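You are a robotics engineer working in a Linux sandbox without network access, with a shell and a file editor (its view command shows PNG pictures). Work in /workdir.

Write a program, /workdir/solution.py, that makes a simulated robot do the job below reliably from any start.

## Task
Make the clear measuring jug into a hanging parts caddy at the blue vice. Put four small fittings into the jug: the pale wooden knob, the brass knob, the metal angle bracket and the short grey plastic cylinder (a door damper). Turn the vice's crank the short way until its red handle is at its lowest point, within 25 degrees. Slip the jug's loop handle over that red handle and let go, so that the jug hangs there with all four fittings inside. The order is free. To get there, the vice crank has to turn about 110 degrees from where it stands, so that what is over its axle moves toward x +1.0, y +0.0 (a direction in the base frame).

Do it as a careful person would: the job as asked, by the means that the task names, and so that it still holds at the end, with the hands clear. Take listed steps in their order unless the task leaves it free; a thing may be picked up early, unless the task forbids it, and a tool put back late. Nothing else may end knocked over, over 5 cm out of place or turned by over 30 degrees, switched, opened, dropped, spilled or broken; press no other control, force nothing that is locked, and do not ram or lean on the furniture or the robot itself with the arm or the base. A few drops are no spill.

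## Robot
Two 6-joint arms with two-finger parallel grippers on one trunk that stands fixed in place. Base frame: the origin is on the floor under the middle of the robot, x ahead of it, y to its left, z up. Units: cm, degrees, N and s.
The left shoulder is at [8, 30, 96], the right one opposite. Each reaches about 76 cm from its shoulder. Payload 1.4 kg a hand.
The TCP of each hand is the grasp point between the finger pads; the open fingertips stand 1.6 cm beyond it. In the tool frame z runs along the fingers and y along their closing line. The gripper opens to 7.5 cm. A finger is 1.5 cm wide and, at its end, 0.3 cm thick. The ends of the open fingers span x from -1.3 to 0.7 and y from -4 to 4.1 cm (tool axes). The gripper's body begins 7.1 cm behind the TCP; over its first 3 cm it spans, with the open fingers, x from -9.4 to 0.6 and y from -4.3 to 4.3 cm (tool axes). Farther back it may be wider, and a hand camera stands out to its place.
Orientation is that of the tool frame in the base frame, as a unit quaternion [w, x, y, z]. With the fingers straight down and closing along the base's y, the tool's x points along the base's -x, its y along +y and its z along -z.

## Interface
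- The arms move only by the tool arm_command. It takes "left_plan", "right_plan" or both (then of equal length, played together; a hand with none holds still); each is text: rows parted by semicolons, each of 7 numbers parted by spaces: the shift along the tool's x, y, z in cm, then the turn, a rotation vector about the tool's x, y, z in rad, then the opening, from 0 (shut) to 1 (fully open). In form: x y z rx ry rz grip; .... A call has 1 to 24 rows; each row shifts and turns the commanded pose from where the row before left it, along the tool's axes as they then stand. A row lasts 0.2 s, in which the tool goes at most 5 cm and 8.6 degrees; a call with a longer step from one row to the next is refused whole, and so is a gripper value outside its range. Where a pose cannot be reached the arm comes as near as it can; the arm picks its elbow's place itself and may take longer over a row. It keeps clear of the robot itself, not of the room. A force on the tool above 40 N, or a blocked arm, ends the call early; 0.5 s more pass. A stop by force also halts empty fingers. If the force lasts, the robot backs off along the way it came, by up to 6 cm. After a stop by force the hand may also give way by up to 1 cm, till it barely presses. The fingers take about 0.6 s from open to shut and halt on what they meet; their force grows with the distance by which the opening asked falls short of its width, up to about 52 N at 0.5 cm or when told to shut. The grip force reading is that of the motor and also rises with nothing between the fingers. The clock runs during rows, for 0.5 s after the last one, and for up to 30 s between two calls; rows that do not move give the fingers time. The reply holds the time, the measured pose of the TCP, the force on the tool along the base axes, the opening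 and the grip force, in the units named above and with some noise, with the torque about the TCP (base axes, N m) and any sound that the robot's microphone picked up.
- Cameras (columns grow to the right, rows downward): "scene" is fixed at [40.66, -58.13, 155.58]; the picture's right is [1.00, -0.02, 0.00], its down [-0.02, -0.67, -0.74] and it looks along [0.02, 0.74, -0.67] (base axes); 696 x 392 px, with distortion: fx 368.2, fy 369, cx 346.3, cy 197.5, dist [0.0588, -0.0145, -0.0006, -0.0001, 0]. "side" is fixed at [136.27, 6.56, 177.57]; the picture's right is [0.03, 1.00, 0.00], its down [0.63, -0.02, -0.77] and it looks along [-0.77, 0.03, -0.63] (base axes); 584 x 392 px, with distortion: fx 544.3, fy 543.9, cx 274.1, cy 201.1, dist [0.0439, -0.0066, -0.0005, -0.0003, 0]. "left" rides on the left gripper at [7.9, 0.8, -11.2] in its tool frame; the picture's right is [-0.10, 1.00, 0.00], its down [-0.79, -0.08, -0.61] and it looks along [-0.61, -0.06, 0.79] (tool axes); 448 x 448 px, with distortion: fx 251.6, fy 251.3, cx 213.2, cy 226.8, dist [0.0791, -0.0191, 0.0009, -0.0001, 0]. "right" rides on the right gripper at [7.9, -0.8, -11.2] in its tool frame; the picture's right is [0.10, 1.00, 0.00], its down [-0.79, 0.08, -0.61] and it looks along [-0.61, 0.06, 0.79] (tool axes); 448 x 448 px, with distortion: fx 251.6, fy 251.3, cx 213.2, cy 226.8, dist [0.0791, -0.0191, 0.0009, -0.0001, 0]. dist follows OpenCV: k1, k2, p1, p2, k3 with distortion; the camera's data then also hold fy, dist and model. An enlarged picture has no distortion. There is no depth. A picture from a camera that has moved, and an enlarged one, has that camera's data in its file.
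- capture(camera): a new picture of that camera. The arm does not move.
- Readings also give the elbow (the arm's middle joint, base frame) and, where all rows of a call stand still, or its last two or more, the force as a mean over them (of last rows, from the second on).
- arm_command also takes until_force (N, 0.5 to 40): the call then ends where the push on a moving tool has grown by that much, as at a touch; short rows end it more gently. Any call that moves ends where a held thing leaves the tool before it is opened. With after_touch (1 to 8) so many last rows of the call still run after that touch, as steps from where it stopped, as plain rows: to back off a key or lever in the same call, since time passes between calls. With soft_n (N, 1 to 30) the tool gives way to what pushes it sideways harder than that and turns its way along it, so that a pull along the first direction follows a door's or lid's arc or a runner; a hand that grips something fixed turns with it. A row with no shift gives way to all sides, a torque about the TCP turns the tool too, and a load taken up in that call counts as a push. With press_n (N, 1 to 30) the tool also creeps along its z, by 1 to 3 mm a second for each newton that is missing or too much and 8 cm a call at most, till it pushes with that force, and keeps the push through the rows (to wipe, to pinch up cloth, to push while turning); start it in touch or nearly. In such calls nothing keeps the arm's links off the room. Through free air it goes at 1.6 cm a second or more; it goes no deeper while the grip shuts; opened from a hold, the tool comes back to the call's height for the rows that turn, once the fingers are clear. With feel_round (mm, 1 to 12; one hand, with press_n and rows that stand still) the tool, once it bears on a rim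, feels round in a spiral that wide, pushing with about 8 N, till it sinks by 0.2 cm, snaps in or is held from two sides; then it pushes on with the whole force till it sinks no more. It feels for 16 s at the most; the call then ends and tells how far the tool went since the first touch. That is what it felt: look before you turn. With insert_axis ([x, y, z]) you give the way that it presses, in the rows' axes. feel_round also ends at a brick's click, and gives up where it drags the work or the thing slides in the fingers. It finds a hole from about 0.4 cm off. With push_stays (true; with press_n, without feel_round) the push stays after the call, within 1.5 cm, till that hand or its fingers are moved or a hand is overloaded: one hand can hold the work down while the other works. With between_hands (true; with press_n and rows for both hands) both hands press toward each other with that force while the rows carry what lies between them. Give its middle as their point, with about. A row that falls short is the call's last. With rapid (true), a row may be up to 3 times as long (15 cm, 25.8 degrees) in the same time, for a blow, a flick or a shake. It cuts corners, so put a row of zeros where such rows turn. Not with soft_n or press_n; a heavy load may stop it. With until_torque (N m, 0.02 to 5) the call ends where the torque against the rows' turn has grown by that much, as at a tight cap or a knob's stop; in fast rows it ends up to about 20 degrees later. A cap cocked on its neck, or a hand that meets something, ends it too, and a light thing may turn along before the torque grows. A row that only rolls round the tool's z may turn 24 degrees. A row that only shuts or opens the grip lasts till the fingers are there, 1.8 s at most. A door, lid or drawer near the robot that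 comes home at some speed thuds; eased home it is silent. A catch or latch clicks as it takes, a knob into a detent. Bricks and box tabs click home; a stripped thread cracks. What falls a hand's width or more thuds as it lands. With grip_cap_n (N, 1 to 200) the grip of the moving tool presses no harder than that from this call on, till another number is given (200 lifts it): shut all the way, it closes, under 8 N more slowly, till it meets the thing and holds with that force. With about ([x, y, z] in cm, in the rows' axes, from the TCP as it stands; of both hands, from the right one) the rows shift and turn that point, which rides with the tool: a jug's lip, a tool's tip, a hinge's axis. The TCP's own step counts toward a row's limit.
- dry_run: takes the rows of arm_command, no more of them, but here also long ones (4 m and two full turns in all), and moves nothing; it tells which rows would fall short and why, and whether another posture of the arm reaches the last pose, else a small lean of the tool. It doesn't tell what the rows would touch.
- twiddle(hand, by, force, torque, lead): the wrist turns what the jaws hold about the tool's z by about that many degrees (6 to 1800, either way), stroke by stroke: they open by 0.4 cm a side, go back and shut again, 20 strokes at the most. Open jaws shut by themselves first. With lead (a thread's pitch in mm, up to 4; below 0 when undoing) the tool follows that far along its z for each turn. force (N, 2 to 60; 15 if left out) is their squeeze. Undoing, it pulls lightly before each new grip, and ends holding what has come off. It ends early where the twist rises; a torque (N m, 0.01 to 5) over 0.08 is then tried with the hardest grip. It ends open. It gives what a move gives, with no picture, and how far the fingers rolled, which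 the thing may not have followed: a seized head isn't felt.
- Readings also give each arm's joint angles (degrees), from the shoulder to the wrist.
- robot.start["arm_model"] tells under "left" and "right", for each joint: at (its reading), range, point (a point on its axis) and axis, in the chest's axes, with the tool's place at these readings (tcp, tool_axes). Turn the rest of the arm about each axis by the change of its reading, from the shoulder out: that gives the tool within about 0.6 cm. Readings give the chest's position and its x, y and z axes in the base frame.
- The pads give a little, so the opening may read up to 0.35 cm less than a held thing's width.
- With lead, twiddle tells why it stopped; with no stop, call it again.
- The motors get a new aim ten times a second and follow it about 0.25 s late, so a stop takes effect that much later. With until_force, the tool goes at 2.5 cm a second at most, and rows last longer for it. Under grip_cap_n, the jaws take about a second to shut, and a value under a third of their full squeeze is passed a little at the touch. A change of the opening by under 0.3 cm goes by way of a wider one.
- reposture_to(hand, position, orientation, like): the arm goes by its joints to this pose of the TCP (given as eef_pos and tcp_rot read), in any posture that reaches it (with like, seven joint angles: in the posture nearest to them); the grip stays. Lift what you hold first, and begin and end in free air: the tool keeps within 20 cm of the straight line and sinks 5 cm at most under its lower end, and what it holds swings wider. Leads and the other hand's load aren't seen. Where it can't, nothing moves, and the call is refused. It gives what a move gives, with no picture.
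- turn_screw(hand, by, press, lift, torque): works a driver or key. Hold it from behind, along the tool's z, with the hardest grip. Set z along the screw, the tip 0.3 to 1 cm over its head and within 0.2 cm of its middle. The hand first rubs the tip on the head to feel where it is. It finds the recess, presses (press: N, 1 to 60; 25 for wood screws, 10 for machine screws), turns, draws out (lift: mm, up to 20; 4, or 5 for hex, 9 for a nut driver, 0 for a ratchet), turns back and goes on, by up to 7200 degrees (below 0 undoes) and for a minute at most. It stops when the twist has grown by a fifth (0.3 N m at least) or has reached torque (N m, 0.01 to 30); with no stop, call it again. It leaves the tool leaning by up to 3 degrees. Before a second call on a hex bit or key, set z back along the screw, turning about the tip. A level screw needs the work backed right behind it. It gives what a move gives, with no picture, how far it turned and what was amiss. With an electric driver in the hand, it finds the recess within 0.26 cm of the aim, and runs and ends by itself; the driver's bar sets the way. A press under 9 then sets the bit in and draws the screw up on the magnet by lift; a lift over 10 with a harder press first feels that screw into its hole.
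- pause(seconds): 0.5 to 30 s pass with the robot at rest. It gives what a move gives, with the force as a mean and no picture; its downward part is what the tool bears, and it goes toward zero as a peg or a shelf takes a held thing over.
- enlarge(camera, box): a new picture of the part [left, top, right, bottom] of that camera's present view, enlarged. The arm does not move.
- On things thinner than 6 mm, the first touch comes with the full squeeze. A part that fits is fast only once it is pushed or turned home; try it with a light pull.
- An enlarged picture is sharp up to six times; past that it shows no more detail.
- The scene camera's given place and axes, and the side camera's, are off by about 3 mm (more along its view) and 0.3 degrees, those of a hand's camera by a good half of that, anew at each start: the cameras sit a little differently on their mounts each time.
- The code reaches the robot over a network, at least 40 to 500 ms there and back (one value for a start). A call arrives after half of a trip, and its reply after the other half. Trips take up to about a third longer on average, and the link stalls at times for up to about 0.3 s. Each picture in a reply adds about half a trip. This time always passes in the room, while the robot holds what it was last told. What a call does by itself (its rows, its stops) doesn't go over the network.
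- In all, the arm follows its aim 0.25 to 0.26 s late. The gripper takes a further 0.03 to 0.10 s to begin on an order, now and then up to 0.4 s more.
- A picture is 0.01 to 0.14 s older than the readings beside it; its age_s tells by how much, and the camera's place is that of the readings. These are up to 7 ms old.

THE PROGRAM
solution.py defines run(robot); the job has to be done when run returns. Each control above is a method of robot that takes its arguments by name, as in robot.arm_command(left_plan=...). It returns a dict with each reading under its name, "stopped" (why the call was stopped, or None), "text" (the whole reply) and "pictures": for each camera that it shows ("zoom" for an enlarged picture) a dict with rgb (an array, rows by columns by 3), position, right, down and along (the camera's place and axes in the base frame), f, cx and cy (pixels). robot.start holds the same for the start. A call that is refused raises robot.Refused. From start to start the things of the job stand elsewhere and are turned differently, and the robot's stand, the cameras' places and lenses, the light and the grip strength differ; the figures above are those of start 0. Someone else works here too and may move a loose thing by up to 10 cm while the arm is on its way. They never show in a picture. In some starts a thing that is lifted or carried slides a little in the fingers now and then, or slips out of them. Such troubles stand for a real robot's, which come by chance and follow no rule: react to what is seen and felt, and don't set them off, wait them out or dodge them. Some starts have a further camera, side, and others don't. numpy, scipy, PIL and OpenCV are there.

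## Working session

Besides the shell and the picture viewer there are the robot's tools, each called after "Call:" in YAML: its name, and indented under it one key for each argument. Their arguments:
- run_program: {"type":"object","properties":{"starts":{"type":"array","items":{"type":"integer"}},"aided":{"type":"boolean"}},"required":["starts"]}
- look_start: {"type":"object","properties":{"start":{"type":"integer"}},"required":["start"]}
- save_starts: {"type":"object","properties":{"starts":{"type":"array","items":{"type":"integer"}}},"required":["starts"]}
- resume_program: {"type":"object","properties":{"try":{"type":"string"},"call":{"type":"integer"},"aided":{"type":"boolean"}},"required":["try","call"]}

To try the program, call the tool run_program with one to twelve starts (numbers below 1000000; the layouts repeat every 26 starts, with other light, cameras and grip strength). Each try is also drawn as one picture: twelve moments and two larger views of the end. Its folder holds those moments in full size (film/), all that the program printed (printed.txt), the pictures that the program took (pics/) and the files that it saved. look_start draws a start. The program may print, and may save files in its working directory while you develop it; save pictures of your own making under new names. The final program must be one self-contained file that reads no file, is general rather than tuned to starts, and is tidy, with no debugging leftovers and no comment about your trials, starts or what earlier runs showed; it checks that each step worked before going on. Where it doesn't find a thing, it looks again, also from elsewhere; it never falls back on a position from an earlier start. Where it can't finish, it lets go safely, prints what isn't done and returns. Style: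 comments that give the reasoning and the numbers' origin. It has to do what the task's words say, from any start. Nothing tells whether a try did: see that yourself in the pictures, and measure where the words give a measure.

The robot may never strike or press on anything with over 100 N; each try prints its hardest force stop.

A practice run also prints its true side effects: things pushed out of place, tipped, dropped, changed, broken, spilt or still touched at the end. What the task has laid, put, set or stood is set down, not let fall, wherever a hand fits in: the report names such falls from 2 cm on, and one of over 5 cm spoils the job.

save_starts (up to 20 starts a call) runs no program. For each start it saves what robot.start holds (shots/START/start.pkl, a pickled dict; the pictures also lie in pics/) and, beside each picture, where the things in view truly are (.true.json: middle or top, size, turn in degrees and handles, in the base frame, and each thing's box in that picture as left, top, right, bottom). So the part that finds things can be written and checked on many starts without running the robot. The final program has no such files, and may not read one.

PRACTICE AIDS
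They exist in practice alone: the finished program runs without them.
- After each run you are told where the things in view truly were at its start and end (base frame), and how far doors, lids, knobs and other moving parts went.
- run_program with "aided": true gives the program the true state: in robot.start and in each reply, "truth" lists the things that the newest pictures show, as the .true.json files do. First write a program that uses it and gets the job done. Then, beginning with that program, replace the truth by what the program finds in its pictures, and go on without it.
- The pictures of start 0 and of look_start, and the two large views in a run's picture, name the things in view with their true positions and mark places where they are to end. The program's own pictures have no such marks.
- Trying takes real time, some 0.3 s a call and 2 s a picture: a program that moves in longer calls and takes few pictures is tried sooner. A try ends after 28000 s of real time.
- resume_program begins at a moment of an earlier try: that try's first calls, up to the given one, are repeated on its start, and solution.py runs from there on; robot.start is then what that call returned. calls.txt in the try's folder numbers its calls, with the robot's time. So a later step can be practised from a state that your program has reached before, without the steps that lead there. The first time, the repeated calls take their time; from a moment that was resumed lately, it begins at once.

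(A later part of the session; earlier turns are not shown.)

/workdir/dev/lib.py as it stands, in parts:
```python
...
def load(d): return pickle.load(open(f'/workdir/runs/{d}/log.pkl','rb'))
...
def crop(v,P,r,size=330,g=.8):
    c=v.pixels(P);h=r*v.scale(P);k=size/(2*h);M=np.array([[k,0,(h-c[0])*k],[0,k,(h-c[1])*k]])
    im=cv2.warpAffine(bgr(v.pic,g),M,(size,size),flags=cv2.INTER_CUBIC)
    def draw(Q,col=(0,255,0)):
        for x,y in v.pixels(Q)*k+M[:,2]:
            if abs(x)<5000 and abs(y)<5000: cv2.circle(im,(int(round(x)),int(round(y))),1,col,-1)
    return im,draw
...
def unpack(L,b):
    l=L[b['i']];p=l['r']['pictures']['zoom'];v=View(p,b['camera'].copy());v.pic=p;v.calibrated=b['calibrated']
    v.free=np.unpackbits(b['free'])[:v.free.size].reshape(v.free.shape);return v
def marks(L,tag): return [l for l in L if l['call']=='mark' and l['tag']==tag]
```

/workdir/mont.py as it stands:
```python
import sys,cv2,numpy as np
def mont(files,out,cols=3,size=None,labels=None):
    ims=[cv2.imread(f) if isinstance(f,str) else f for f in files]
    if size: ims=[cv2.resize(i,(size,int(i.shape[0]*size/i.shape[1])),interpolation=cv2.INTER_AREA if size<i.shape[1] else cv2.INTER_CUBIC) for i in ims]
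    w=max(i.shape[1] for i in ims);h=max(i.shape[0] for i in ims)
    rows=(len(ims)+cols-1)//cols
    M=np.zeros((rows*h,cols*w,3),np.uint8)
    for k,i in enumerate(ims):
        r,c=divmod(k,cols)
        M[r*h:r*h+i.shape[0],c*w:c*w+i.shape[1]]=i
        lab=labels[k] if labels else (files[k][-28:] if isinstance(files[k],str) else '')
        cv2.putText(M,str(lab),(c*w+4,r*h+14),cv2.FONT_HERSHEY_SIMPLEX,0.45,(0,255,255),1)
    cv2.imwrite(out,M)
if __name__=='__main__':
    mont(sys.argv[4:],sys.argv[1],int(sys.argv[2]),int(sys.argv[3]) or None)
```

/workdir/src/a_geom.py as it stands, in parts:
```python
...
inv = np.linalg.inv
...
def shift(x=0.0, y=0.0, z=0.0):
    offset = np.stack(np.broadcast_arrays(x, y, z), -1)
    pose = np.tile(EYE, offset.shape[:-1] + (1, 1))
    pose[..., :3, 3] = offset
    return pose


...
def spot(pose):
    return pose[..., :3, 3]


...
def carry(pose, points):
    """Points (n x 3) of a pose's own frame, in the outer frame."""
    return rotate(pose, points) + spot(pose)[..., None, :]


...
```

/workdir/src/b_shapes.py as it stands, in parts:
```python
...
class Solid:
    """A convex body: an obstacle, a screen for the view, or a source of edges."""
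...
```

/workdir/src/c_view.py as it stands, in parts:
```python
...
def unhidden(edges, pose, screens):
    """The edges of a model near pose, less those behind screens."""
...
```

Call:
run_program:
  starts: [1,2,3,4,5,7,8,13,14,16,20,21]
  aided: true

```text
start 1: the program ran to its end; ended at 377 s after 176 calls; force stops 0; side effects: jug is still touched; picture: runs/012_start1/film.png
truly, at the start (base frame, cm): door knob middle [50.5, 6.3, 87.3], turned -99.0 degrees; measuring jug middle [59.7, 48.4, 93.2], turned 75.0 degrees; angle bracket middle [49.8, 15.4, 88.0], turned 122.0 degrees; door damper middle [48.9, 19.9, 86.7], turned -180.0 degrees; door knob middle [61.4, 27.0, 87.3], turned -66.0 degrees; vice crank middle [62.4, -5.1, 91.7], turned to 70.0 degrees (shut -900.0, open 1350.0); vice jaw middle [61.0, 3.9, 95.4], slid to 0.16 (shut -2.0, open 3.0)
truly, at the end (base frame, cm): door knob middle [62.7, -14.8, 72.7], turned -158.0 degrees; measuring jug middle [59.6, -15.3, 77.5], turned -6.0 degrees; angle bracket middle [60.6, -15.1, 71.8], turned 19.0 degrees; door damper middle [61.7, -15.5, 70.4], turned 110.0 degrees; door knob middle [61.1, -12.5, 71.8], turned 6.0 degrees; vice crank middle [61.0, -5.1, 89.7], turned to 181.6 degrees (shut -900.0, open 1350.0); vice jaw middle [61.0, 4.1, 95.4], slid to 0.4 (shut -2.0, open 3.0)
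truly, parts that move: vice crank turns from -900 (shut) to 1350 (open) degrees: 70 at the start, 70 to 181.6 on the way, 181.6 at the end; vice jaw slides from -20 (shut) to 30 (open) mm: 1.6 at the start, 1.6 to 4 on the way, 4 at the end; handle drawer slides from 0 (shut) to 400 (open) mm: 0 at the start, 0 to 0 on the way, 0 at the end; borer switch slides from 0 (shut) to 14 (open) mm: 0 at the start, 0 to 0 on the way, 0 at the end; edging drawer slides from 0 (shut) to 400 (open) mm: 0 at the start, 0 to 0 on the way, 0 at the end
376 Trouble: the jug in the hand is not to be seen
376 Trouble: the left arm has no free way
376 Trouble: the left arm has no free way
376 Trouble: the left arm has no free way
376 Trouble: the left arm has no free way
376 Trouble: the left arm has no free way
376 Not done: the jug does not hang on the crank.

start 2: the program ran to its end; ended at 355 s after 202 calls; force stops 0; side effects: none; picture: runs/012_start2/film.png
truly, at the start (base frame, cm): door knob middle [47.8, 7.0, 87.3], turned 4.0 degrees; measuring jug middle [60.1, 40.2, 93.2], turned 26.0 degrees; angle bracket middle [47.9, 14.6, 88.0], turned -43.0 degrees; door damper middle [48.3, 24.7, 86.7], turned -118.0 degrees; door knob middle [56.1, 25.8, 87.3], turned 170.0 degrees; vice crank middle [62.4, -5.1, 91.7], turned to 70.0 degrees (shut -900.0, open 1350.0); vice jaw middle [61.0, 3.9, 95.4], slid to 0.16 (shut -2.0, open 3.0)
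truly, at the end (base frame, cm): door knob middle [61.1, -10.7, 72.2], turned 149.0 degrees; measuring jug middle [58.7, -7.2, 77.5], turned -6.0 degrees; angle bracket middle [59.1, -8.0, 70.1], turned -118.0 degrees; door damper middle [62.2, -5.2, 72.0], turned 175.0 degrees; door knob middle [62.4, -7.6, 73.3], turned -171.0 degrees; vice crank middle [60.7, -5.1, 89.7], turned to 192.6 degrees (shut -900.0, open 1350.0)
truly, parts that move: vice crank turns from -900 (shut) to 1350 (open) degrees: 70 at the start, 70 to 192.7 on the way, 192.6 at the end; vice jaw slides from -20 (shut) to 30 (open) mm: 1.6 at the start, 1.6 to 4.3 on the way, 4.3 at the end; handle drawer slides from 0 (shut) to 400 (open) mm: 0 at the start, 0 to 0 on the way, 0 at the end; borer switch slides from 0 (shut) to 14 (open) mm: 0 at the start, 0 to 0 on the way, 0 at the end; edging drawer slides from 0 (shut) to 400 (open) mm: 0 at the start, 0 to 0 on the way, 0 at the end
173 Trouble: the second knob is not where it was
355 Done.

start 3: the program ran to its end; ended at 404 s after 186 calls; force stops 0; side effects: none; picture: runs/012_start3/film.png
truly, at the start (base frame, cm): door knob middle [46.0, 3.5, 87.3], turned 73.0 degrees; measuring jug middle [57.3, 27.8, 93.2], turned -115.0 degrees; angle bracket middle [42.9, 9.6, 88.0], turned -29.0 degrees; door damper middle [43.9, 15.3, 86.7], turned -180.0 degrees; door knob middle [43.5, 20.1, 87.3], turned 90.0 degrees; vice crank middle [57.4, -10.1, 91.7], turned to 70.0 degrees (shut -900.0, open 1350.0); vice jaw middle [56.0, -1.1, 95.4], slid to 0.16 (shut -2.0, open 3.0)
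truly, at the end (base frame, cm): door knob middle [56.0, -13.2, 70.1], turned 42.0 degrees; measuring jug middle [55.1, -12.3, 77.4], turned -3.0 degrees; angle bracket middle [57.0, -9.9, 72.6], turned 106.0 degrees; door damper middle [59.7, -13.3, 73.4], turned 79.0 degrees; door knob middle [57.4, -14.1, 71.6], turned -112.0 degrees; vice crank middle [56.0, -10.1, 89.7], turned to 179.9 degrees (shut -900.0, open 1350.0)
truly, parts that move: vice crank turns from -900 (shut) to 1350 (open) degrees: 70 at the start, 70 to 179.9 on the way, 179.9 at the end; vice jaw slides from -20 (shut) to 30 (open) mm: 1.6 at the start, 1.6 to 4 on the way, 4 at the end; handle drawer slides from 0 (shut) to 400 (open) mm: 0 at the start, 0 to 0 on the way, 0 at the end; borer switch slides from 0 (shut) to 14 (open) mm: 0 at the start, 0 to 0 on the way, 0 at the end
404 Done.

start 4: the program ran to its end; ended at 405 s after 186 calls; force stops 0; side effects: none; picture: runs/012_start4/film.png
truly, at the start (base frame, cm): door knob middle [41.8, 39.7, 87.3], turned -34.0 degrees; measuring jug middle [44.8, 71.2, 93.2], turned 22.0 degrees; angle bracket middle [39.0, 55.5, 88.0], turned -4.0 degrees; door damper middle [38.4, 47.4, 86.7], turned -112.0 degrees; door knob middle [48.5, 58.3, 87.3], turned 76.0 degrees; vice crank middle [52.4, 24.9, 91.7], turned to 70.0 degrees (shut -900.0, open 1350.0); vice jaw middle [51.0, 33.9, 95.4], slid to 0.16 (shut -2.0, open 3.0)
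truly, at the end (base frame, cm): door knob middle [52.2, 25.9, 71.1], turned 119.0 degrees; measuring jug middle [50.1, 23.5, 77.4], turned -1.0 degrees; angle bracket middle [51.7, 23.1, 71.4], turned 28.0 degrees; door damper middle [52.9, 23.9, 71.5], turned 155.0 degrees; door knob middle [52.0, 22.2, 70.7], turned -163.0 degrees; vice crank middle [50.9, 24.9, 89.7], turned to 184.6 degrees (shut -900.0, open 1350.0); vice jaw middle [51.0, 34.2, 95.4], slid to 0.41 (shut -2.0, open 3.0)
truly, parts that move: vice crank turns from -900 (shut) to 1350 (open) degrees: 70 at the start, 70 to 185.3 on the way, 184.6 at the end; vice jaw slides from -20 (shut) to 30 (open) mm: 1.6 at the start, 1.6 to 4.1 on the way, 4.1 at the end; handle drawer slides from 0 (shut) to 400 (open) mm: 0 at the start, 0 to 0 on the way, 0 at the end; borer switch slides from 0 (shut) to 14 (open) mm: 0 at the start, 0 to 0 on the way, 0 at the end; edging drawer slides from 0 (shut) to 400 (open) mm: 0 at the start, 0 to 0 on the way, 0 at the end
405 Done.

start 5: the program ran to its end; ended at 336 s after 175 calls; force stops 0; side effects: none; picture: runs/012_start5/film.png
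truly, at the start (base frame, cm): door knob middle [49.6, 6.0, 87.3], turned 90.0 degrees; measuring jug middle [65.3, 33.5, 93.2], turned 15.0 degrees; angle bracket middle [51.3, 12.1, 88.0], turned 73.0 degrees; door damper middle [50.0, 16.7, 86.7], turned -180.0 degrees; door knob middle [49.6, 21.5, 87.3], turned 90.0 degrees; vice crank middle [62.4, -5.1, 91.7], turned to 70.0 degrees (shut -900.0, open 1350.0); vice jaw middle [61.0, 3.9, 95.4], slid to 0.16 (shut -2.0, open 3.0); bar handle middle [70.3, 22.0, 69.5], turned 33.0 degrees
truly, at the end (base frame, cm): door knob middle [63.1, -4.5, 72.1], turned 73.0 degrees; measuring jug middle [59.9, -7.1, 77.4], turned -5.0 degrees; angle bracket middle [60.5, -6.5, 70.3], turned 99.0 degrees; door damper middle [63.0, -8.7, 71.7], turned -143.0 degrees; door knob middle [61.5, -6.9, 70.4], turned 148.0 degrees; vice crank middle [60.9, -5.1, 89.7], turned to 185.8 degrees (shut -900.0, open 1350.0)
truly, parts that move: vice crank turns from -900 (shut) to 1350 (open) degrees: 70 at the start, 70 to 186 on the way, 185.8 at the end; vice jaw slides from -20 (shut) to 30 (open) mm: 1.6 at the start, 1.6 to 4.1 on the way, 4.1 at the end; handle drawer slides from 0 (shut) to 400 (open) mm: 0 at the start, 0 to 0 on the way, 0 at the end; borer switch slides from 0 (shut) to 14 (open) mm: 0 at the start, 0 to 0 on the way, 0 at the end
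336 Done.

start 7: the program ran to its end; ended at 349 s after 195 calls; force stops 0; side effects: none; picture: runs/012_start7/film.png
truly, at the start (base frame, cm): door knob middle [44.9, 1.0, 87.3], turned 90.0 degrees; measuring jug middle [52.4, 31.7, 93.2], turned -123.0 degrees; angle bracket middle [43.6, 6.7, 88.0], turned -133.0 degrees; door damper middle [45.3, 11.7, 86.7], turned -180.0 degrees; door knob middle [45.6, 17.8, 87.3], turned 7.0 degrees; vice crank middle [57.4, -10.1, 91.7], turned to 70.0 degrees (shut -900.0, open 1350.0); vice jaw middle [56.0, -1.1, 95.4], slid to 0.16 (shut -2.0, open 3.0)
truly, at the end (base frame, cm): door knob middle [56.8, -13.4, 71.0], turned -171.0 degrees; measuring jug middle [56.0, -11.5, 77.4], turned -11.0 degrees; angle bracket middle [57.8, -13.5, 72.3], turned 173.0 degrees; door damper middle [55.3, -11.4, 70.8], turned 175.0 degrees; door knob middle [58.5, -14.5, 72.5], turned 32.0 degrees; vice crank middle [56.2, -10.1, 89.7], turned to 173.8 degrees (shut -900.0, open 1350.0)
truly, parts that move: vice crank turns from -900 (shut) to 1350 (open) degrees: 70 at the start, 70 to 173.9 on the way, 173.8 at the end; vice jaw slides from -20 (shut) to 30 (open) mm: 1.6 at the start, 1.6 to 3.9 on the way, 3.9 at the end; handle drawer slides from 0 (shut) to 400 (open) mm: 0 at the start, 0 to 0 on the way, 0 at the end; borer switch slides from 0 (shut) to 14 (open) mm: 0 at the start, 0 to 0 on the way, 0 at the end
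349 Done.

start 8: the program ran to its end; ended at 453 s after 210 calls; force stops 0; side effects: none; picture: runs/012_start8/film.png
truly, at the start (base frame, cm): door knob middle [48.1, -14.3, 87.3], turned -165.0 degrees; measuring jug middle [56.0, 25.9, 93.2], turned -71.0 degrees; angle bracket middle [48.0, -3.5, 88.0], turned -74.0 degrees; door damper middle [48.9, 1.0, 86.7], turned -180.0 degrees; door knob middle [48.5, 5.8, 87.3], turned 90.0 degrees; vice crank middle [62.4, -25.1, 91.7], turned to 70.0 degrees (shut -900.0, open 1350.0); vice jaw middle [61.0, -16.1, 95.4], slid to 0.16 (shut -2.0, open 3.0)
truly, at the end (base frame, cm): door knob middle [51.8, 27.4, 89.6], turned -123.0 degrees; measuring jug middle [55.9, 25.9, 93.2], turned -71.0 degrees; angle bracket middle [56.6, 26.3, 86.6], turned 1.0 degrees; door damper middle [53.9, 27.3, 88.6], turned -178.0 degrees; door knob middle [57.0, 28.5, 87.7], turned 135.0 degrees; vice crank middle [61.0, -25.1, 89.7], turned to 179.6 degrees (shut -900.0, open 1350.0); vice jaw middle [61.0, -15.9, 95.4], slid to 0.4 (shut -2.0, open 3.0)
truly, parts that move: vice crank turns from -900 (shut) to 1350 (open) degrees: 70 at the start, 70 to 179.6 on the way, 179.6 at the end; vice jaw slides from -20 (shut) to 30 (open) mm: 1.6 at the start, 1.6 to 4 on the way, 4 at the end; handle drawer slides from 0 (shut) to 400 (open) mm: 0 at the start, 0 to 0 on the way, 0 at the end; borer switch slides from 0 (shut) to 14 (open) mm: 0 at the start, 0 to 0 on the way, 0 at the end
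26 Trouble: the right arm cannot reach there
248 Trouble: the bracket stayed on the bench
248 Trouble: no grip fits the bracket
338 Trouble: the bracket stayed on the bench
338 Trouble: no grip fits the bracket
435 Trouble: no hand can take the jug
435 Trouble: no hand can take the jug
435 Trouble: no hand can take the jug
435 Trouble: no hand can take the jug
453 Not done: the bracket was not put into the jug; the jug does not hang on the crank.

start 13: the program ran to its end; ended at 445 s after 235 calls; force stops 0; side effects: none; picture: runs/012_start13/film.png
truly, at the start (base frame, cm): door knob middle [36.2, 45.9, 87.3], turned 17.0 degrees; measuring jug middle [36.9, 80.2, 93.2], turned 107.0 degrees; angle bracket middle [34.8, 57.1, 88.0], turned 169.0 degrees; door damper middle [43.3, 65.9, 86.7], turned -166.0 degrees; door knob middle [33.5, 66.5, 87.3], turned 90.0 degrees; vice crank middle [47.4, 34.9, 91.7], turned to 70.0 degrees (shut -900.0, open 1350.0); vice jaw middle [46.0, 43.9, 95.4], slid to 0.16 (shut -2.0, open 3.0)
truly, at the end (base frame, cm): door knob middle [40.4, 66.2, 87.6], turned -48.0 degrees; measuring jug middle [39.8, 70.2, 93.2], turned 50.0 degrees; angle bracket middle [37.4, 68.8, 86.6], turned -1.0 degrees; door damper middle [39.6, 70.5, 88.2], turned 73.0 degrees; door knob middle [41.3, 70.3, 87.6], turned 45.0 degrees; vice crank middle [45.7, 34.9, 89.7], turned to 190.0 degrees (shut -900.0, open 1350.0); vice jaw middle [46.0, 44.2, 95.4], slid to 0.42 (shut -2.0, open 3.0)
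truly, parts that move: vice crank turns from -900 (shut) to 1350 (open) degrees: 70 at the start, 70 to 190 on the way, 190 at the end; vice jaw slides from -20 (shut) to 30 (open) mm: 1.6 at the start, 1.6 to 4.2 on the way, 4.2 at the end; handle drawer slides from 0 (shut) to 400 (open) mm: 0 at the start, 0 to 0 on the way, 0 at the end; borer switch slides from 0 (shut) to 14 (open) mm: 0 at the start, 0 to 0 on the way, 0 at the end; edging drawer slides from 0 (shut) to 400 (open) mm: 0 at the start, 0 to 0 on the way, 0 at the end
118 Trouble: the second knob is not where it was
321 Trouble: the left arm has no free way
353 Trouble: the left arm has no free way
387 Trouble: the left arm has no free way
421 Trouble: the left arm has no free way
445 Not done: the jug does not hang on the crank.

start 14: the program ran to its end; ended at 305 s after 173 calls; force stops 0; side effects: none; picture: runs/012_start14/film.png
truly, at the start (base frame, cm): door knob middle [50.6, 8.1, 87.3], turned 1.0 degrees; measuring jug middle [61.1, 38.2, 93.2], turned -4.0 degrees; angle bracket middle [49.5, 14.0, 88.0], turned -97.0 degrees; door damper middle [48.9, 19.7, 86.7], turned -180.0 degrees; door knob middle [48.5, 23.6, 87.3], turned -172.0 degrees; vice crank middle [62.4, -5.1, 91.7], turned to 70.0 degrees (shut -900.0, open 1350.0); vice jaw middle [61.0, 3.9, 95.4], slid to 0.16 (shut -2.0, open 3.0); bar handle middle [70.3, 22.0, 69.5], turned 33.0 degrees
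truly, at the end (base frame, cm): door knob middle [61.9, -9.4, 73.2], turned -126.0 degrees; measuring jug middle [59.7, -6.9, 77.4], turned -4.0 degrees; angle bracket middle [60.6, -7.0, 71.2], turned 179.0 degrees; door damper middle [61.6, -8.6, 70.8], turned -62.0 degrees; door knob middle [63.9, -7.2, 73.7], turned -92.0 degrees; vice crank middle [60.9, -5.1, 89.7], turned to 183.4 degrees (shut -900.0, open 1350.0)
truly, parts that move: vice crank turns from -900 (shut) to 1350 (open) degrees: 70 at the start, 70 to 183.4 on the way, 183.4 at the end; vice jaw slides from -20 (shut) to 30 (open) mm: 1.6 at the start, 1.6 to 4.1 on the way, 4.1 at the end; handle drawer slides from 0 (shut) to 400 (open) mm: 0 at the start, 0 to 0 on the way, 0 at the end; borer switch slides from 0 (shut) to 14 (open) mm: 0 at the start, 0 to 0 on the way, 0 at the end
305 Done.

start 16: the program ran to its end; ended at 338 s after 197 calls; force stops 0; side effects: jug is still touched; picture: runs/012_start16/film.png
truly, at the start (base frame, cm): door knob middle [51.4, 9.3, 87.3], turned 119.0 degrees; measuring jug middle [75.3, 25.5, 93.2], turned -56.0 degrees; angle bracket middle [55.6, 14.3, 88.0], turned -73.0 degrees; door damper middle [58.5, 17.6, 86.7], turned 135.0 degrees; door knob middle [61.6, 21.3, 87.3], turned 45.0 degrees; vice crank middle [51.1, -8.8, 91.7], turned to 70.0 degrees (shut -900.0, open 1350.0); vice jaw middle [56.5, -1.5, 95.4], slid to 0.16 (shut -2.0, open 3.0); bar handle middle [73.8, 16.2, 69.5], turned -134.0 degrees
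truly, at the end (base frame, cm): door knob middle [42.8, -8.5, 72.7], turned -140.0 degrees; measuring jug middle [41.7, -10.7, 79.0], turned -37.0 degrees; angle bracket middle [40.3, -12.2, 73.2], turned 13.0 degrees; door damper middle [43.1, -10.2, 74.1], turned -168.0 degrees; door knob middle [40.3, -12.2, 73.0], turned 85.0 degrees; vice crank middle [50.1, -7.8, 89.7], turned to 182.2 degrees (shut -900.0, open 1350.0); vice jaw middle [56.7, -1.3, 95.4], slid to 0.4 (shut -2.0, open 3.0); bar handle middle [75.9, 4.7, 69.5], turned -12.0 degrees; bar handle middle [73.8, 16.2, 69.5], turned -134.0 degrees
truly, parts that move: vice crank turns from -900 (shut) to 1350 (open) degrees: 70 at the start, 70 to 182.2 on the way, 182.2 at the end; vice jaw slides from -20 (shut) to 30 (open) mm: 1.6 at the start, 1.6 to 4 on the way, 4 at the end; handle drawer slides from 0 (shut) to 400 (open) mm: 0 at the start, 0 to 0 on the way, 0 at the end; borer switch slides from 0 (shut) to 14 (open) mm: 0 at the start, 0 to 0 on the way, 0 at the end
70 Trouble: the fingers missed the second knob
70 Trouble: the left arm stopped: stopped in row 1 (left hand): the held thing left the tool; the commanded pose is now the measured one
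74 Trouble: no hand can take the jug
338 Trouble: the jug cannot be hung as it sits in the fingers
338 Trouble: the left arm has no free way
338 Trouble: the left arm has no free way
338 Trouble: the left arm has no free way
338 Trouble: the left arm has no free way
338 Trouble: the left arm has no free way
338 Not done: the jug does not hang on the crank.

start 20: the program ran to its end; ended at 317 s after 175 calls; force stops 0; side effects: none; picture: runs/012_start20/film.png
truly, at the start (base frame, cm): door knob middle [50.7, 10.8, 87.3], turned 165.0 degrees; measuring jug middle [62.9, 43.3, 93.2], turned 11.0 degrees; angle bracket middle [48.4, 18.9, 88.0], turned -125.0 degrees; door damper middle [51.6, 23.9, 86.7], turned -180.0 degrees; door knob middle [57.1, 30.7, 87.3], turned -117.0 degrees; vice crank middle [62.4, -5.1, 91.7], turned to 70.0 degrees (shut -900.0, open 1350.0); vice jaw middle [61.0, 3.9, 95.4], slid to 0.16 (shut -2.0, open 3.0)
truly, at the end (base frame, cm): door knob middle [63.1, -8.2, 73.0], turned 104.0 degrees; measuring jug middle [60.5, -7.2, 77.4], turned 2.0 degrees; angle bracket middle [61.2, -8.2, 69.9], turned -110.0 degrees; door damper middle [64.6, -10.1, 72.9], turned -160.0 degrees; door knob middle [62.6, -5.3, 71.1], turned 47.0 degrees; vice crank middle [61.1, -5.1, 89.7], turned to 177.0 degrees (shut -900.0, open 1350.0)
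truly, parts that move: vice crank turns from -900 (shut) to 1350 (open) degrees: 70 at the start, 70 to 177 on the way, 177 at the end; vice jaw slides from -20 (shut) to 30 (open) mm: 1.6 at the start, 1.6 to 3.9 on the way, 3.9 at the end; handle drawer slides from 0 (shut) to 400 (open) mm: 0 at the start, 0 to 0 on the way, 0 at the end; borer switch slides from 0 (shut) to 14 (open) mm: 0 at the start, 0 to 0 on the way, 0 at the end; edging drawer slides from 0 (shut) to 400 (open) mm: 0 at the start, 0 to 0 on the way, 0 at the end
317 Done.

start 21: the program ran to its end; ended at 325 s after 180 calls; force stops 0; side effects: jug is still touched; picture: runs/012_start21/film.png
truly, at the start (base frame, cm): door knob middle [50.2, 10.6, 87.3], turned -179.0 degrees; measuring jug middle [61.1, 40.3, 93.2], turned -153.0 degrees; angle bracket middle [49.6, 15.3, 88.0], turned 5.0 degrees; door damper middle [52.5, 22.2, 86.7], turned -91.0 degrees; door knob middle [57.2, 27.3, 87.3], turned 60.0 degrees; vice crank middle [62.4, -5.1, 91.7], turned to 70.0 degrees (shut -900.0, open 1350.0); vice jaw middle [61.0, 3.9, 95.4], slid to 0.16 (shut -2.0, open 3.0)
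truly, at the end (base frame, cm): door knob middle [60.6, -16.1, 70.9], turned -18.0 degrees; measuring jug middle [59.3, -15.4, 77.6], turned -3.0 degrees; angle bracket middle [62.5, -14.4, 74.0], turned 173.0 degrees; door damper middle [52.5, 22.2, 86.7], turned -91.0 degrees; door knob middle [60.7, -14.0, 70.8], turned 123.0 degrees; vice crank middle [61.0, -5.1, 89.7], turned to 181.1 degrees (shut -900.0, open 1350.0); vice jaw middle [61.0, 4.1, 95.4], slid to 0.4 (shut -2.0, open 3.0)
truly, parts that move: vice crank turns from -900 (shut) to 1350 (open) degrees: 70 at the start, 70 to 181.1 on the way, 181.1 at the end; vice jaw slides from -20 (shut) to 30 (open) mm: 1.6 at the start, 1.6 to 4 on the way, 4 at the end; handle drawer slides from 0 (shut) to 400 (open) mm: 0 at the start, 0 to 0 on the way, 0 at the end; edging drawer slides from 0 (shut) to 400 (open) mm: 0 at the start, 0 to 0 on the way, 0 at the end; borer switch slides from 0 (shut) to 14 (open) mm: 0 at the start, 0 to 0 on the way, 0 at the end
188 Trouble: no grip fits the damper
192 Trouble: no grip fits the damper
196 Trouble: no grip fits the damper
200 Trouble: no grip fits the damper
204 Trouble: no grip fits the damper
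207 Trouble: no grip fits the damper
212 Trouble: no grip fits the damper
215 Trouble: no grip fits the damper
219 Trouble: no grip fits the damper
223 Trouble: no grip fits the damper
325 Trouble: the jug in the hand is not to be seen
325 Trouble: the left arm has no free way
325 Trouble: the left arm has no free way
325 Trouble: the left arm has no free way
325 Trouble: the left arm has no free way
325 Trouble: the left arm has no free way
325 Not done: the damper was not put into the jug; the jug does not hang on the crank.
```

```bash
cd /workdir && for s in 1 21; do echo "== $s"; tail -32 runs/012_start$s/trace.txt; done; grep -h "real s" runs/012_*/trace.txt | tr '\n' ' '
```

```text
== 1
292  look l q 0.75 True moved 0.09 0.05 eye [-28.  36.  28.]
292 fittings
300  look l q 0.79 True moved 0.01 0.02 eye [-29.  16.  27.]
300 fittings
300 plan left -130 50 None
311  look l q -1 False moved 0.01 0.00 eye [-14.  43.  22.]
311 relocate_jug 0.73 [0.07 0.  ] err [0.3 0.2 0.  0.  0.  0.1]
330 took left 0.47 mass 0.29
352 brought 0.47 mass 0.27 [-1.15  0.36 -0.48  0.53  0.76 -1.06]
357  look r q 0.82 True moved 0.13 0.19 eye [-20. -24.  20.]
357 crank 181.77 q 0.88 [-0.05  0.04  0.05] 181.60
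357 crank 181.75 q 0.80 [ 0.05 -0.14  0.04] 181.60
357 crank 182.09 q 0.80 [-0.22  0.05  0.13] 181.60
357 track_jug 3 0.30 None 
364  look r q 0.84 True moved 0.28 0.05 eye [-28.  -8.  19.]
364 crank 181.64 q 0.80 [-0.03  0.05  0.07] 181.60
364 crank 181.70 q 0.79 [ 0.05 -0.14  0.05] 181.60
364 crank 181.98 q 0.78 [-0.22  0.05  0.14] 181.60
364 track_jug 3 0.22 None 
370  look r q 0.82 True moved 0.08 0.05 eye [-25.   6.  20.]
370 crank 182.18 q 0.88 [0.01 0.08 0.1 ] 181.60
370 crank 181.65 q 0.80 [ 0.05 -0.14  0.05] 181.60
370 crank 181.93 q 0.79 [-0.22  0.05  0.15] 181.60
370 track_jug 3 0.23 None 
376 Trouble: the jug in the hand is not to be seen
376 Trouble: the left arm has no free way
376 Trouble: the left arm has no free way
376 Trouble: the left arm has no free way
376 Trouble: the left arm has no free way
376 Trouble: the left arm has no free way
376 Not done: the jug does not hang on the crank.
real s 736
== 21
247 brought 0.63 mass 0.28 [-0.02  0.68 -0.3   0.96 -0.25  0.19]
258 set down [-9.26 34.44  0.  ]
262  look l q 0.96 True moved 0.08 0.17 eye [-26.  29.  48.]
262 locate_jug [ 0.91  0.86 28.73  1.29] True (array([-9.1, 34.1]), 98) err [-0.2 -0.2  0.   0.   0.   0.3]
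262 plan left -130 50 None
270  look l q -1 False moved 0.00 0.00 eye [-18.  23.  21.]
270 relocate_jug 0.92 [0.35 0.58] err [ 0.1 -0.   0.   0.   0.   0.9]
286 took left 0.48 mass 0.28
305 brought 0.48 mass 0.26 [-0.95 -0.04 -0.35 -0.05  0.65 -0.58]
310  look r q 0.79 True moved 0.25 0.37 eye [-20. -26.  17.]
310 crank 180.85 q 0.91 [-0.02  0.03  0.03] 181.10
310 crank 181.41 q 0.76 [ 0.07 -0.08  0.06] 181.10
310 crank 182.69 q 0.54 [-0.05  0.21  0.02] 181.10
310 track_jug 3 0.28 None 
315  look r q 0.82 True moved 0.06 0.14 eye [-24.  -9.  15.]
315 crank 181.03 q 0.78 [-0.04  0.01  0.07] 181.10
315 crank 181.40 q 0.74 [ 0.07 -0.08  0.07] 181.10
315 crank 182.52 q 0.54 [-0.02  0.21  0.01] 181.10
315 track_jug 3 0.28 None 
319  look r q 0.84 True moved 0.09 0.20 eye [-25.   6.  16.]
319 crank 181.04 q 0.85 [-0.    0.07  0.1 ] 181.10
319 crank 181.21 q 0.75 [ 0.08 -0.08  0.06] 181.10
319 crank 181.36 q 0.57 [ 0.12  0.22 -0.06] 181.10
319 track_jug 3 0.29 None 
325 Trouble: the jug in the hand is not to be seen
325 Trouble: the left arm has no free way
325 Trouble: the left arm has no free way
325 Trouble: the left arm has no free way
325 Trouble: the left arm has no free way
325 Trouble: the left arm has no free way
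325 Not done: the damper was not put into the jug; the jug does not hang on the crank.
real s 684
real s 736 real s 829 real s 587 real s 676 real s 684 real s 615 real s 684 real s 752 real s 723 real s 648 real s 707 real s 855 
```

```bash
cd /workdir && for s in 16 13; do echo "== $s"; cat runs/012_start$s/trace.txt; done
```

```text
== 16
  0 bench err [-0.58  0.02 -0.27  0.    0.   -0.63]
  8  look r q 0.79 True moved 0.19 4.26 eye [ -5. -18.  30.]
  8 crank 70.28 q 0.86 [-0.07 -0.19  0.  ] 70.00
 34  look r q 0.85 True moved 0.19 0.14 eye [ -4. -14.  31.]
 34 crank 182.46 q 0.82 [-0.08 -0.07  0.14] 182.20
 44  look l q 0.76 True moved 1.56 1.84 eye [-27.  21.  43.]
 44 locate_jug [  0.79   1.    25.88 -12.48] True (array([-6.8, 38.4]), -11) err [ 0.5 -0.3  0.   0.   0.   0.3]
 50  look l q 0.87 True moved 0.57 0.77 eye [-27.   3.  30.]
 50 fittings dam0 0.93 [-12.1  20.6] fir0 0.91 [-11.3   9.8] sec0 0.85 [-12.6  25.3] bra0 0.85 [-11.8  16.2]
 57  look l q 0.82 True moved 0.21 0.15 eye [-24.  20.  15.]
 57 close fit 0.86 [-0.06  0.08]
 70 took left 0.00 mass 0.02
 70 Trouble: the fingers missed the second knob
 70 STOP stopped in row 1 (left hand): the held thing left the tool; the commanded pose is now the measured one
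 70 Trouble: the left arm stopped: stopped in row 1 (left hand): the held thing left the tool; the commanded pose is now the measured one
 74  look l q 0.85 True moved 0.11 0.18 eye [-32.   7.  29.]
 74 fittings sec0 0.97 [-12.9  25.6]
 74 Trouble: no hand can take the jug
 81  look l q 0.84 True moved 0.10 0.04 eye [-24.  20.  15.]
 81 close fit 0.87 [-0.02  0.02]
 89 took left 1.29 mass 0.01
 97  look l q -1 False moved 0.02 0.00 eye [-20.  28.  16.]
 97 relocate_jug 0.69 [0.34 0.1 ] err [ 0.2 -0.4  0.   0.   0.   0.4]
113 PUT IN second knob
119  look l q 0.83 True moved 0.31 0.26 eye [-25.  11.  13.]
119 close fit 0.88 [-0.07  0.06]
133 took left 1.23 mass 0.01
142  look l q -1 False moved 0.04 0.00 eye [-19.  27.  18.]
142 relocate_jug 0.74 [0.33 0.63] err [-0.1 -0.7  0.   0.   0.   0.7]
156 PUT IN first knob
162  look l q 0.82 True moved 0.14 0.36 eye [-20.   6.  16.]
162 close fit 0.85 [-0.   -0.12]
169 took left 0.14 mass -0.07
177  look l q -1 False moved 0.02 0.00 eye [-20.  29.  18.]
177 relocate_jug 0.64 [0.28 0.02] err [-0.  -0.4  0.   0.   0.   0.7]
187 PUT IN bracket
192  look l q 0.90 True moved 0.03 0.21 eye [-25.  21.  13.]
192 close fit 0.96 [0.02 0.05]
204 took left 1.48 mass -0.01
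212  look l q -1 False moved 0.01 0.00 eye [-19.  27.  18.]
212 relocate_jug 0.74 [0.06 0.19] err [-0.  -0.5  0.   0.   0.   0.5]
232 PUT IN damper
238  look l q 0.96 True moved 0.05 0.10 eye [-23.  15.  30.]
238 fittings
243  look l q 0.85 True moved 0.14 0.46 eye [-15.  -4.  30.]
243 fittings
243 plan left -50 70 [-7.8  32.73  0.  ]
254  look l q -1 False moved 0.06 0.16 eye [-17.  31.  16.]
254 relocate_jug 0.76 [0.28 0.34] err [-0.3 -0.3  0.   0.   0.   0.2]
270 took left 0.59 mass 0.30
272 brought 0.59 mass 0.26 [-0.09 -0.27 -0.5  -0.54  0.37  0.08]
286 set down [-7.8  32.73  0.  ]
292  look l q 0.92 True moved 0.02 0.02 eye [-25.  21.  44.]
292 locate_jug [ 0.93  1.   25.84 -3.96] True (array([-7.4, 33. ]), 2) err [ 0.1 -0.3  0.   0.   0.  -0.1]
292 plan left 143 60 None
299  look l q -1 False moved 0.02 0.16 eye [-19.  25.  18.]
299 relocate_jug 0.90 [0.15 0.24] err [-0.  -0.2  0.   0.   0.   0.1]
308 took left 0.45 mass 0.27
329 brought 0.28 mass 0.27 [-0.74  0.24 -0.55  0.23  1.06 -0.41]
334  look r q 0.80 True moved 0.13 0.05 eye [ -8. -14.  30.]
334 crank 182.26 q 0.87 [-0.1  -0.04  0.13] 182.20
334 crank 181.91 q 0.78 [-0.08 -0.09  0.06] 182.20
334 crank 182.08 q 0.86 [-0.22  0.09  0.05] 182.20
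334 track_jug 3 0.27 None 
338  look r q 0.84 True moved 0.04 0.14 eye [ -7. -31.  19.]
338 crank 182.27 q 0.91 [-0.04  0.08  0.  ] 182.20
338 crank 181.95 q 0.79 [-0.09 -0.08  0.06] 182.20
338 crank 182.07 q 0.86 [-0.22  0.09  0.05] 182.20
338 track_jug 3 0.35 [ 0.6  1.6 -0.4  0.4  1.3  1.7] err [ 0.  -1.   0.2 -2.7 -0.2 -6.5]
338 Trouble: the jug cannot be hung as it sits in the fingers
338 Trouble: the left arm has no free way
338 Trouble: the left arm has no free way
338 Trouble: the left arm has no free way
338 Trouble: the left arm has no free way
338 Trouble: the left arm has no free way
338 Not done: the jug does not hang on the crank.
real s 676
== 13
  0 bench err [-0.4   0.47  0.15  0.    0.   -0.17]
  8  look l q 0.81 True moved 0.84 1.87 eye [-18.  -6.  31.]
  8 crank 70.77 q 0.85 [-0.05 -0.18  0.05] 70.00
 36  look l q 0.76 True moved 0.59 0.61 eye [-17.  -7.  27.]
 36 crank 190.22 q 0.82 [-0.1  -0.02  0.16] 190.00
 40  look l q 0.92 True moved 0.10 0.13 eye [-11.  11.  45.]
 40 locate_jug [ 0.8   0.73  9.82 -1.57] True (array([-8.7, 40.7]), 107) err [-0.3  0.1  0.   0.   0.  -0.2]
 46  look l q 0.77 True moved 0.25 0.10 eye [-27.   4.  30.]
 46 fittings fir0 0.92 [-12.5  28.4] sec0 0.90 [-9.8  7.8] bra0 0.88 [-11.1  19. ]
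 55  look l q 0.84 True moved 0.27 0.61 eye [-27.  29.  27.]
 55 fittings dam0 0.86 [-2.7 27.8]
 69  look l q 0.78 True moved 0.05 0.15 eye [-24.  32.  15.]
 69 close fit 0.94 [-0.05  0.08]
 82 took left 1.28 mass 0.03
 92  look l q -1 False moved 0.01 0.00 eye [-15.  27.  22.]
 92 relocate_jug 0.77 [0.38 0.56] err [ 0.1  0.1  0.   0.   0.  -0.8]
109 PUT IN first knob
118  look l q 0.74 True moved 0.12 0.15 eye [-24.   9.  11.]
118 close fit 0.67 [-0.24  0.05]
118 Trouble: the second knob is not where it was
122  look l q 0.77 True moved 0.05 0.00 eye [-32.  10.  30.]
122 fittings sec0 0.90 [-9.8  7.8]
126  look l q 0.79 True moved 0.03 0.10 eye [-23.  22.  11.]
126 close fit 0.91 [-0.02  0.  ]
138 took left 2.90 mass 0.04
148  look l q -1 False moved 0.02 0.00 eye [-17.  30.  21.]
148 relocate_jug 0.79 [0.44 0.2 ] err [-0.3 -0.   0.   0.   0.  -0.6]
162 PUT IN bracket
173  look l q 0.78 True moved 0.02 0.03 eye [-24.   9.  11.]
173 close fit 0.72 [-0.22  0.01]
186 took left 1.24 mass 0.04
198  look l q -1 False moved 0.02 0.00 eye [-9. 26. 22.]
198 relocate_jug 0.68 [0.42 0.01] err [ 0.   0.2  0.   0.   0.  -0.6]
212 PUT IN second knob
219  look l q 0.68 True moved 0.03 0.03 eye [-15.  27.  13.]
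219 close fit 0.91 [0.   0.05]
226 took left 1.48 mass 0.03
236  look l q -1 False moved 0.01 0.16 eye [-21.  32.  23.]
236 relocate_jug 0.93 [0.16 0.29] err [-0.1  0.1  0.   0.   0.  -0.3]
247 PUT IN damper
252  look l q 0.92 True moved 0.03 0.04 eye [-7. 24. 36.]
252 fittings
260  look l q 0.89 True moved 0.03 0.11 eye [-14.  -2.  31.]
260 fittings
260 plan left 70 50 [-7.14 32.53  0.  ]
275  look l q -1 False moved 0.08 0.09 eye [-15.  28.  20.]
275 relocate_jug 0.58 [0.13 0.4 ] err [ 0.   0.1  0.   0.   0.  -0.7]
284 took left 0.72 mass 0.31
288 brought 0.72 mass 0.22 [ 0.09  0.17  0.12  0.29 -0.43  0.11]
298 set down [-7.14 32.53  0.  ]
304  look l q 0.75 True moved 0.03 0.02 eye [-20.  20.  45.]
304 locate_jug [ 0.86  1.   20.77  9.56] True (array([-7.5, 32.3]), 49) err [-0.3 -0.3  0.   0.   0.   0.3]
304 plan left -73 40 None
310  look l q -1 False moved 0.01 0.00 eye [-13.  21.  24.]
310 relocate_jug 0.89 [0.2  0.39] err [-0.2 -0.5  0.   0.   0.  -0.1]
321 took left 0.52 mass 0.26
321 Trouble: the left arm has no free way
329 brought 0.52 mass 0.28 [-0.1  -0.09 -0.25 -0.15  0.52 -0.12]
339 set down [-7.27 32.2   0.  ]
339 plan left -73 40 None
344  look l q -1 False moved 0.06 0.10 eye [-14.  21.  24.]
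344 relocate_jug 0.90 [0.29 0.36] err [-0.2 -0.2  0.   0.   0.   0.3]
353 took left 0.52 mass 0.29
353 Trouble: the left arm has no free way
360 brought 0.52 mass 0.26 [ 0.05 -0.03 -0.37 -0.05  0.49 -0.01]
372 set down [-7.24 31.91  0.  ]
372 plan left -73 40 None
377  look l q -1 False moved 0.02 0.00 eye [-13.  20.  24.]
377 relocate_jug 0.89 [0.32 0.52] err [-0.2 -0.1  0.   0.   0.  -0.2]
387 took left 0.52 mass 0.26
387 Trouble: the left arm has no free way
395 brought 0.52 mass 0.26 [-0.01 -0.04 -0.32  0.09  0.57 -0.03]
408 set down [-7.21 31.6   0.  ]
408 plan left -73 40 None
412  look l q -1 False moved 0.01 0.00 eye [-13.  20.  24.]
412 relocate_jug 0.94 [0.34 0.19] err [-0.2 -0.2  0.   0.   0.  -0. ]
421 took left 0.52 mass 0.28
421 Trouble: the left arm has no free way
429 brought 0.52 mass 0.23 [ 0.05 -0.03 -0.49  0.    0.44 -0.1 ]
442 set down [-7.07 31.29  0.  ]
445 Not done: the jug does not hang on the crank.
real s 829
```

```bash
cd /workdir && cat runs/012_start8/trace.txt; echo; head -48 runs/012_start21/trace.txt
```

```text
  0 bench err [-0.08  0.26  0.23  0.    0.    0.1 ]
  8  look r q 0.83 True moved 0.35 2.24 eye [-29.   3.  21.]
  8 crank 69.90 q 0.83 [-0.09 -0.08  0.01] 70.00
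 26 Trouble: the right arm cannot reach there
 34  look r q 0.81 True moved 0.41 0.63 eye [-22.  -2.  29.]
 34 crank -5.88 q 0.47 [-0.07  0.03  0.01] 179.60
 54  look r q 0.72 True moved 0.21 0.20 eye [-23. -11.  19.]
 54 crank 178.62 q 0.75 [0.01 0.03 0.05] 179.60
 64  look l q 0.84 True moved 1.44 2.25 eye [-26.  39.  46.]
 64 locate_jug [  0.86   1.    35.22 -12.12] True (array([-4.9, 49.4]), -72) err [ 0.3  0.5  0.   0.   0.  -0.6]
 69  look l q 0.87 True moved 0.63 1.33 eye [-14.  32.  35.]
 69 fittings fir0 0.99 [-12.4  27.8] sec0 0.96 [-13.    7.6] dam0 0.94 [-12.1  23. ]
 77  look l q 0.87 True moved 0.21 0.18 eye [-15.  45.  26.]
 77 fittings
 85  look l q 0.86 True moved 0.14 0.33 eye [-30.  28.  29.]
 85 fittings bra0 0.86 [-13.   18.5]
 91  look l q 0.76 True moved 0.05 0.22 eye [-20.  36.  17.]
 91 close fit 0.91 [-0.03  0.08]
103 took left 1.26 mass -0.03
111  look l q -1 False moved 0.02 0.00 eye [-19.  49.  26.]
111 relocate_jug 0.86 [0.54 0.42] err [-0.2  0.3  0.   0.   0.  -0.2]
123 PUT IN first knob
129  look l q 0.85 True moved 0.32 0.31 eye [-16.  33.  15.]
129 close fit 0.85 [ 0.17 -0.03]
136 took left 2.88 mass 0.00
146  look l q -1 False moved 0.02 0.16 eye [-20.  47.  25.]
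146 relocate_jug 0.87 [0.12 0.11] err [-0.3  0.2  0.   0.   0.  -0.3]
155 PUT IN bracket
161  look l q 0.80 True moved 0.09 0.14 eye [-24.  24.  15.]
161 close fit 0.94 [-0.01 -0.02]
172 took left 1.47 mass 0.08
181  look l q -1 False moved 0.01 0.00 eye [-19.  50.  25.]
181 relocate_jug 0.75 [0.12 0.28] err [-0.2  0.2  0.   0.   0.  -0. ]
190 PUT IN damper
198  look l q 0.81 True moved 0.15 0.19 eye [-19.  20.  12.]
198 close fit 0.72 [0.02 0.06]
213 took left 1.24 mass 0.04
224  look l q 0.84 True moved 0.08 0.21 eye [-18.  58.  25.]
224 relocate_jug 0.52 [0.2 0.8] err [-0.   0.1  0.   0.   0.   0.8]
234 PUT IN second knob
240  look l q 0.82 True moved 0.02 0.04 eye [-17.  23.  33.]
240 fittings
248  look l q 0.89 True moved 0.09 0.23 eye [-9. 36. 29.]
248 fittings bra2 0.87 [-6.4  8.5]
248 Trouble: the bracket stayed on the bench
248 Trouble: no grip fits the bracket
256  look l q 0.87 True moved 0.05 0.08 eye [-12.  35.  26.]
256 fittings
264  look l q 0.81 True moved 0.07 0.03 eye [-26.  25.  26.]
264 fittings
270  look l q 0.85 True moved 0.07 0.12 eye [-31.  13.  30.]
270 fittings
278  look l q 0.93 True moved 0.02 0.03 eye [-11.  49.  30.]
278 fittings
285  look l q 0.86 True moved 0.07 0.30 eye [-12.  36.  35.]
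285 fittings
290  look l q 0.89 True moved 0.02 0.01 eye [-13.  29.  30.]
290 fittings
296  look l q 0.85 True moved 0.03 0.01 eye [-27.  23.  27.]
296 fittings
307  look l q 0.87 True moved 0.03 0.04 eye [-25.  39.  27.]
307 fittings
316  look l q 0.91 True moved 0.02 0.01 eye [-15.  48.  35.]
316 fittings
323  look l q 0.92 True moved 0.02 0.01 eye [-5. 28. 30.]
323 fittings
329  look l q 0.82 True moved 0.02 0.01 eye [-19.  20.  32.]
329 fittings
338  look l q 0.92 True moved 0.10 0.15 eye [-9. 39. 31.]
338 fittings bra2 0.84 [-6.4  8.6]
338 Trouble: the bracket stayed on the bench
338 Trouble: no grip fits the bracket
345  look l q 0.92 True moved 0.03 0.12 eye [-9. 40. 31.]
345 fittings
355  look l q 0.87 True moved 0.01 0.03 eye [-26.  38.  28.]
355 fittings
361  look l q 0.83 True moved 0.01 0.15 eye [-25.  19.  27.]
361 fittings
372  look l q 0.85 True moved 0.01 0.01 eye [-14.  26.  31.]
372 fittings
379  look l q 0.89 True moved 0.04 0.15 eye [-12.  47.  33.]
379 fittings
386  look l q 0.93 True moved 0.03 0.03 eye [ 4. 41. 29.]
386 fittings
396  look l q 0.86 True moved 0.02 0.11 eye [-25.  25.  21.]
396 fittings
403  look l q 0.82 True moved 0.03 0.02 eye [-14.  27.  33.]
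403 fittings
412  look l q 0.68 True moved 0.01 0.01 eye [-20.  47.  27.]
412 fittings
421  look l q 0.91 True moved 0.03 0.02 eye [ 3. 45. 28.]
421 fittings
427  look l q 0.89 True moved 0.03 0.15 eye [-12.  30.  37.]
427 fittings
435  look l q 0.81 True moved 0.04 0.12 eye [-24.  12.  34.]
435 fittings
435 Trouble: no hand can take the jug
435 Trouble: no hand can take the jug
435 Trouble: no hand can take the jug
435 Trouble: no hand can take the jug
453 Not done: the bracket was not put into the jug; the jug does not hang on the crank.
real s 855

  0 bench err [0.4  0.64 0.28 0.   0.   0.15]
  9  look r q 0.79 True moved 0.56 1.84 eye [-25.  -6.  20.]
  9 crank 69.66 q 0.85 [ 0.01 -0.06 -0.02] 70.00
 33  look r q 0.77 True moved 0.15 0.20 eye [-30.  -7.  16.]
 33 crank 181.33 q 0.75 [0.01 0.05 0.04] 181.10
 43  look l q 0.94 True moved 0.57 3.81 eye [-30.  41.  48.]
 43 locate_jug [ 0.88  1.   23.03 -9.82] True (array([ 1.3, 43.1]), -153) err [ 0.1 -0.   0.   0.   0.   0.4]
 50  look l q 0.92 True moved 0.65 0.45 eye [-28.  31.  28.]
 50 fittings dam0 0.99 [-8.6 24.1] bra0 0.95 [-11.5  17.2] fir0 0.81 [-10.9  12.5]
 58  look l q 0.91 True moved 0.09 0.15 eye [-15.  47.  26.]
 58 fittings sec0 0.92 [-3.8 29.4]
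 65  look l q 0.84 True moved 0.09 0.21 eye [-15.  30.  16.]
 65 close fit 0.86 [-0.04 -0.14]
 73 took left 1.29 mass -0.00
 81  look l q 0.78 True moved 0.05 0.06 eye [-12.  50.  21.]
 81 relocate_jug 0.68 [0.09 0.88] err [ 0.2 -0.1  0.   0.   0.  -0.5]
 93 PUT IN second knob
100  look l q 0.90 True moved 0.04 0.34 eye [-26.  17.  16.]
100 close fit 0.89 [0.1  0.06]
112 took left 2.91 mass -0.00
122  look l q -1 False moved 0.02 0.00 eye [-16.  41.  23.]
122 relocate_jug 0.77 [0.12 1.01] err [ 0.2 -0.1  0.   0.   0.   0.5]
136 PUT IN bracket
144  look l q 0.78 True moved 0.10 0.19 eye [-11.  23.  17.]
144 close fit 0.87 [0.04 0.01]
158 took left 1.26 mass -0.02
173  look l q -1 False moved 0.03 0.11 eye [-13.  34.  22.]
173 relocate_jug 0.81 [0.06 0.24] err [ 0.1 -0.1  0.   0.   0.   0.3]
188 PUT IN first knob
188 Trouble: no grip fits the damper
192  look l q 0.90 True moved 0.04 0.14 eye [-26.  16.  32.]
192 fittings dam0 0.97 [-8.5 24.1]
192 Trouble: no grip fits the damper
196  look l q 0.93 True moved 0.02 0.16 eye [-33.  25.  29.]
196 fittings dam0 1.00 [-8.6 24.1]
196 Trouble: no grip fits the damper
200  look l q 0.91 True moved 0.04 0.03 eye [-29.  21.  28.]
200 fittings dam0 1.00 [-8.6 24.1]
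200 Trouble: no grip fits the damper
204  look l q 0.91 True moved 0.07 0.03 eye [-30.  26.  29.]
204 fittings dam0 0.99 [-8.6 24. ]
204 Trouble: no grip fits the damper
207  look l q 0.89 True moved 0.02 0.01 eye [-27.  25.  22.]
207 fittings dam0 1.00 [-8.6 24. ]
207 Trouble: no grip fits the damper
212  look l q 0.90 True moved 0.00 0.03 eye [-32.  19.  31.]
212 fittings dam0 1.00 [-8.6 24.1]
212 Trouble: no grip fits the damper
```

```bash
cd /workdir && cat > dev/v_track.py <<'E'
exec(open('/workdir/dev/lib.py').read())
ims=[]
for a in sys.argv[1:]:
    d,i=a.split(':');L=load(d);m=marks(L,'track_jug')[int(i)]
    views=[unpack(L,b) for b in m['views']];P=m['believed'] if m['result'] is None else m['result']
    screens=[Solid(p) for p in m['screens']]
    row=[]
    for v in views:
        im,draw=crop(v,spot(P@shift(2,0,8)),13,size=430,g=.7)
        pts,w=unhidden(jug_edges,P,screens)(spot(inv(P)@v.camera))
        draw(carry(P,pts)[::2]);row.append(im)
    while len(row)<3: row.append(np.zeros_like(row[0]))
    ims.append(np.hstack(row))
cv2.imwrite('/workdir/v/a.png',np.vstack(ims))
E
python3 dev/v_track.py 012_start1:0 012_start21:0 012_start16:0
```

```text
(no output)
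```

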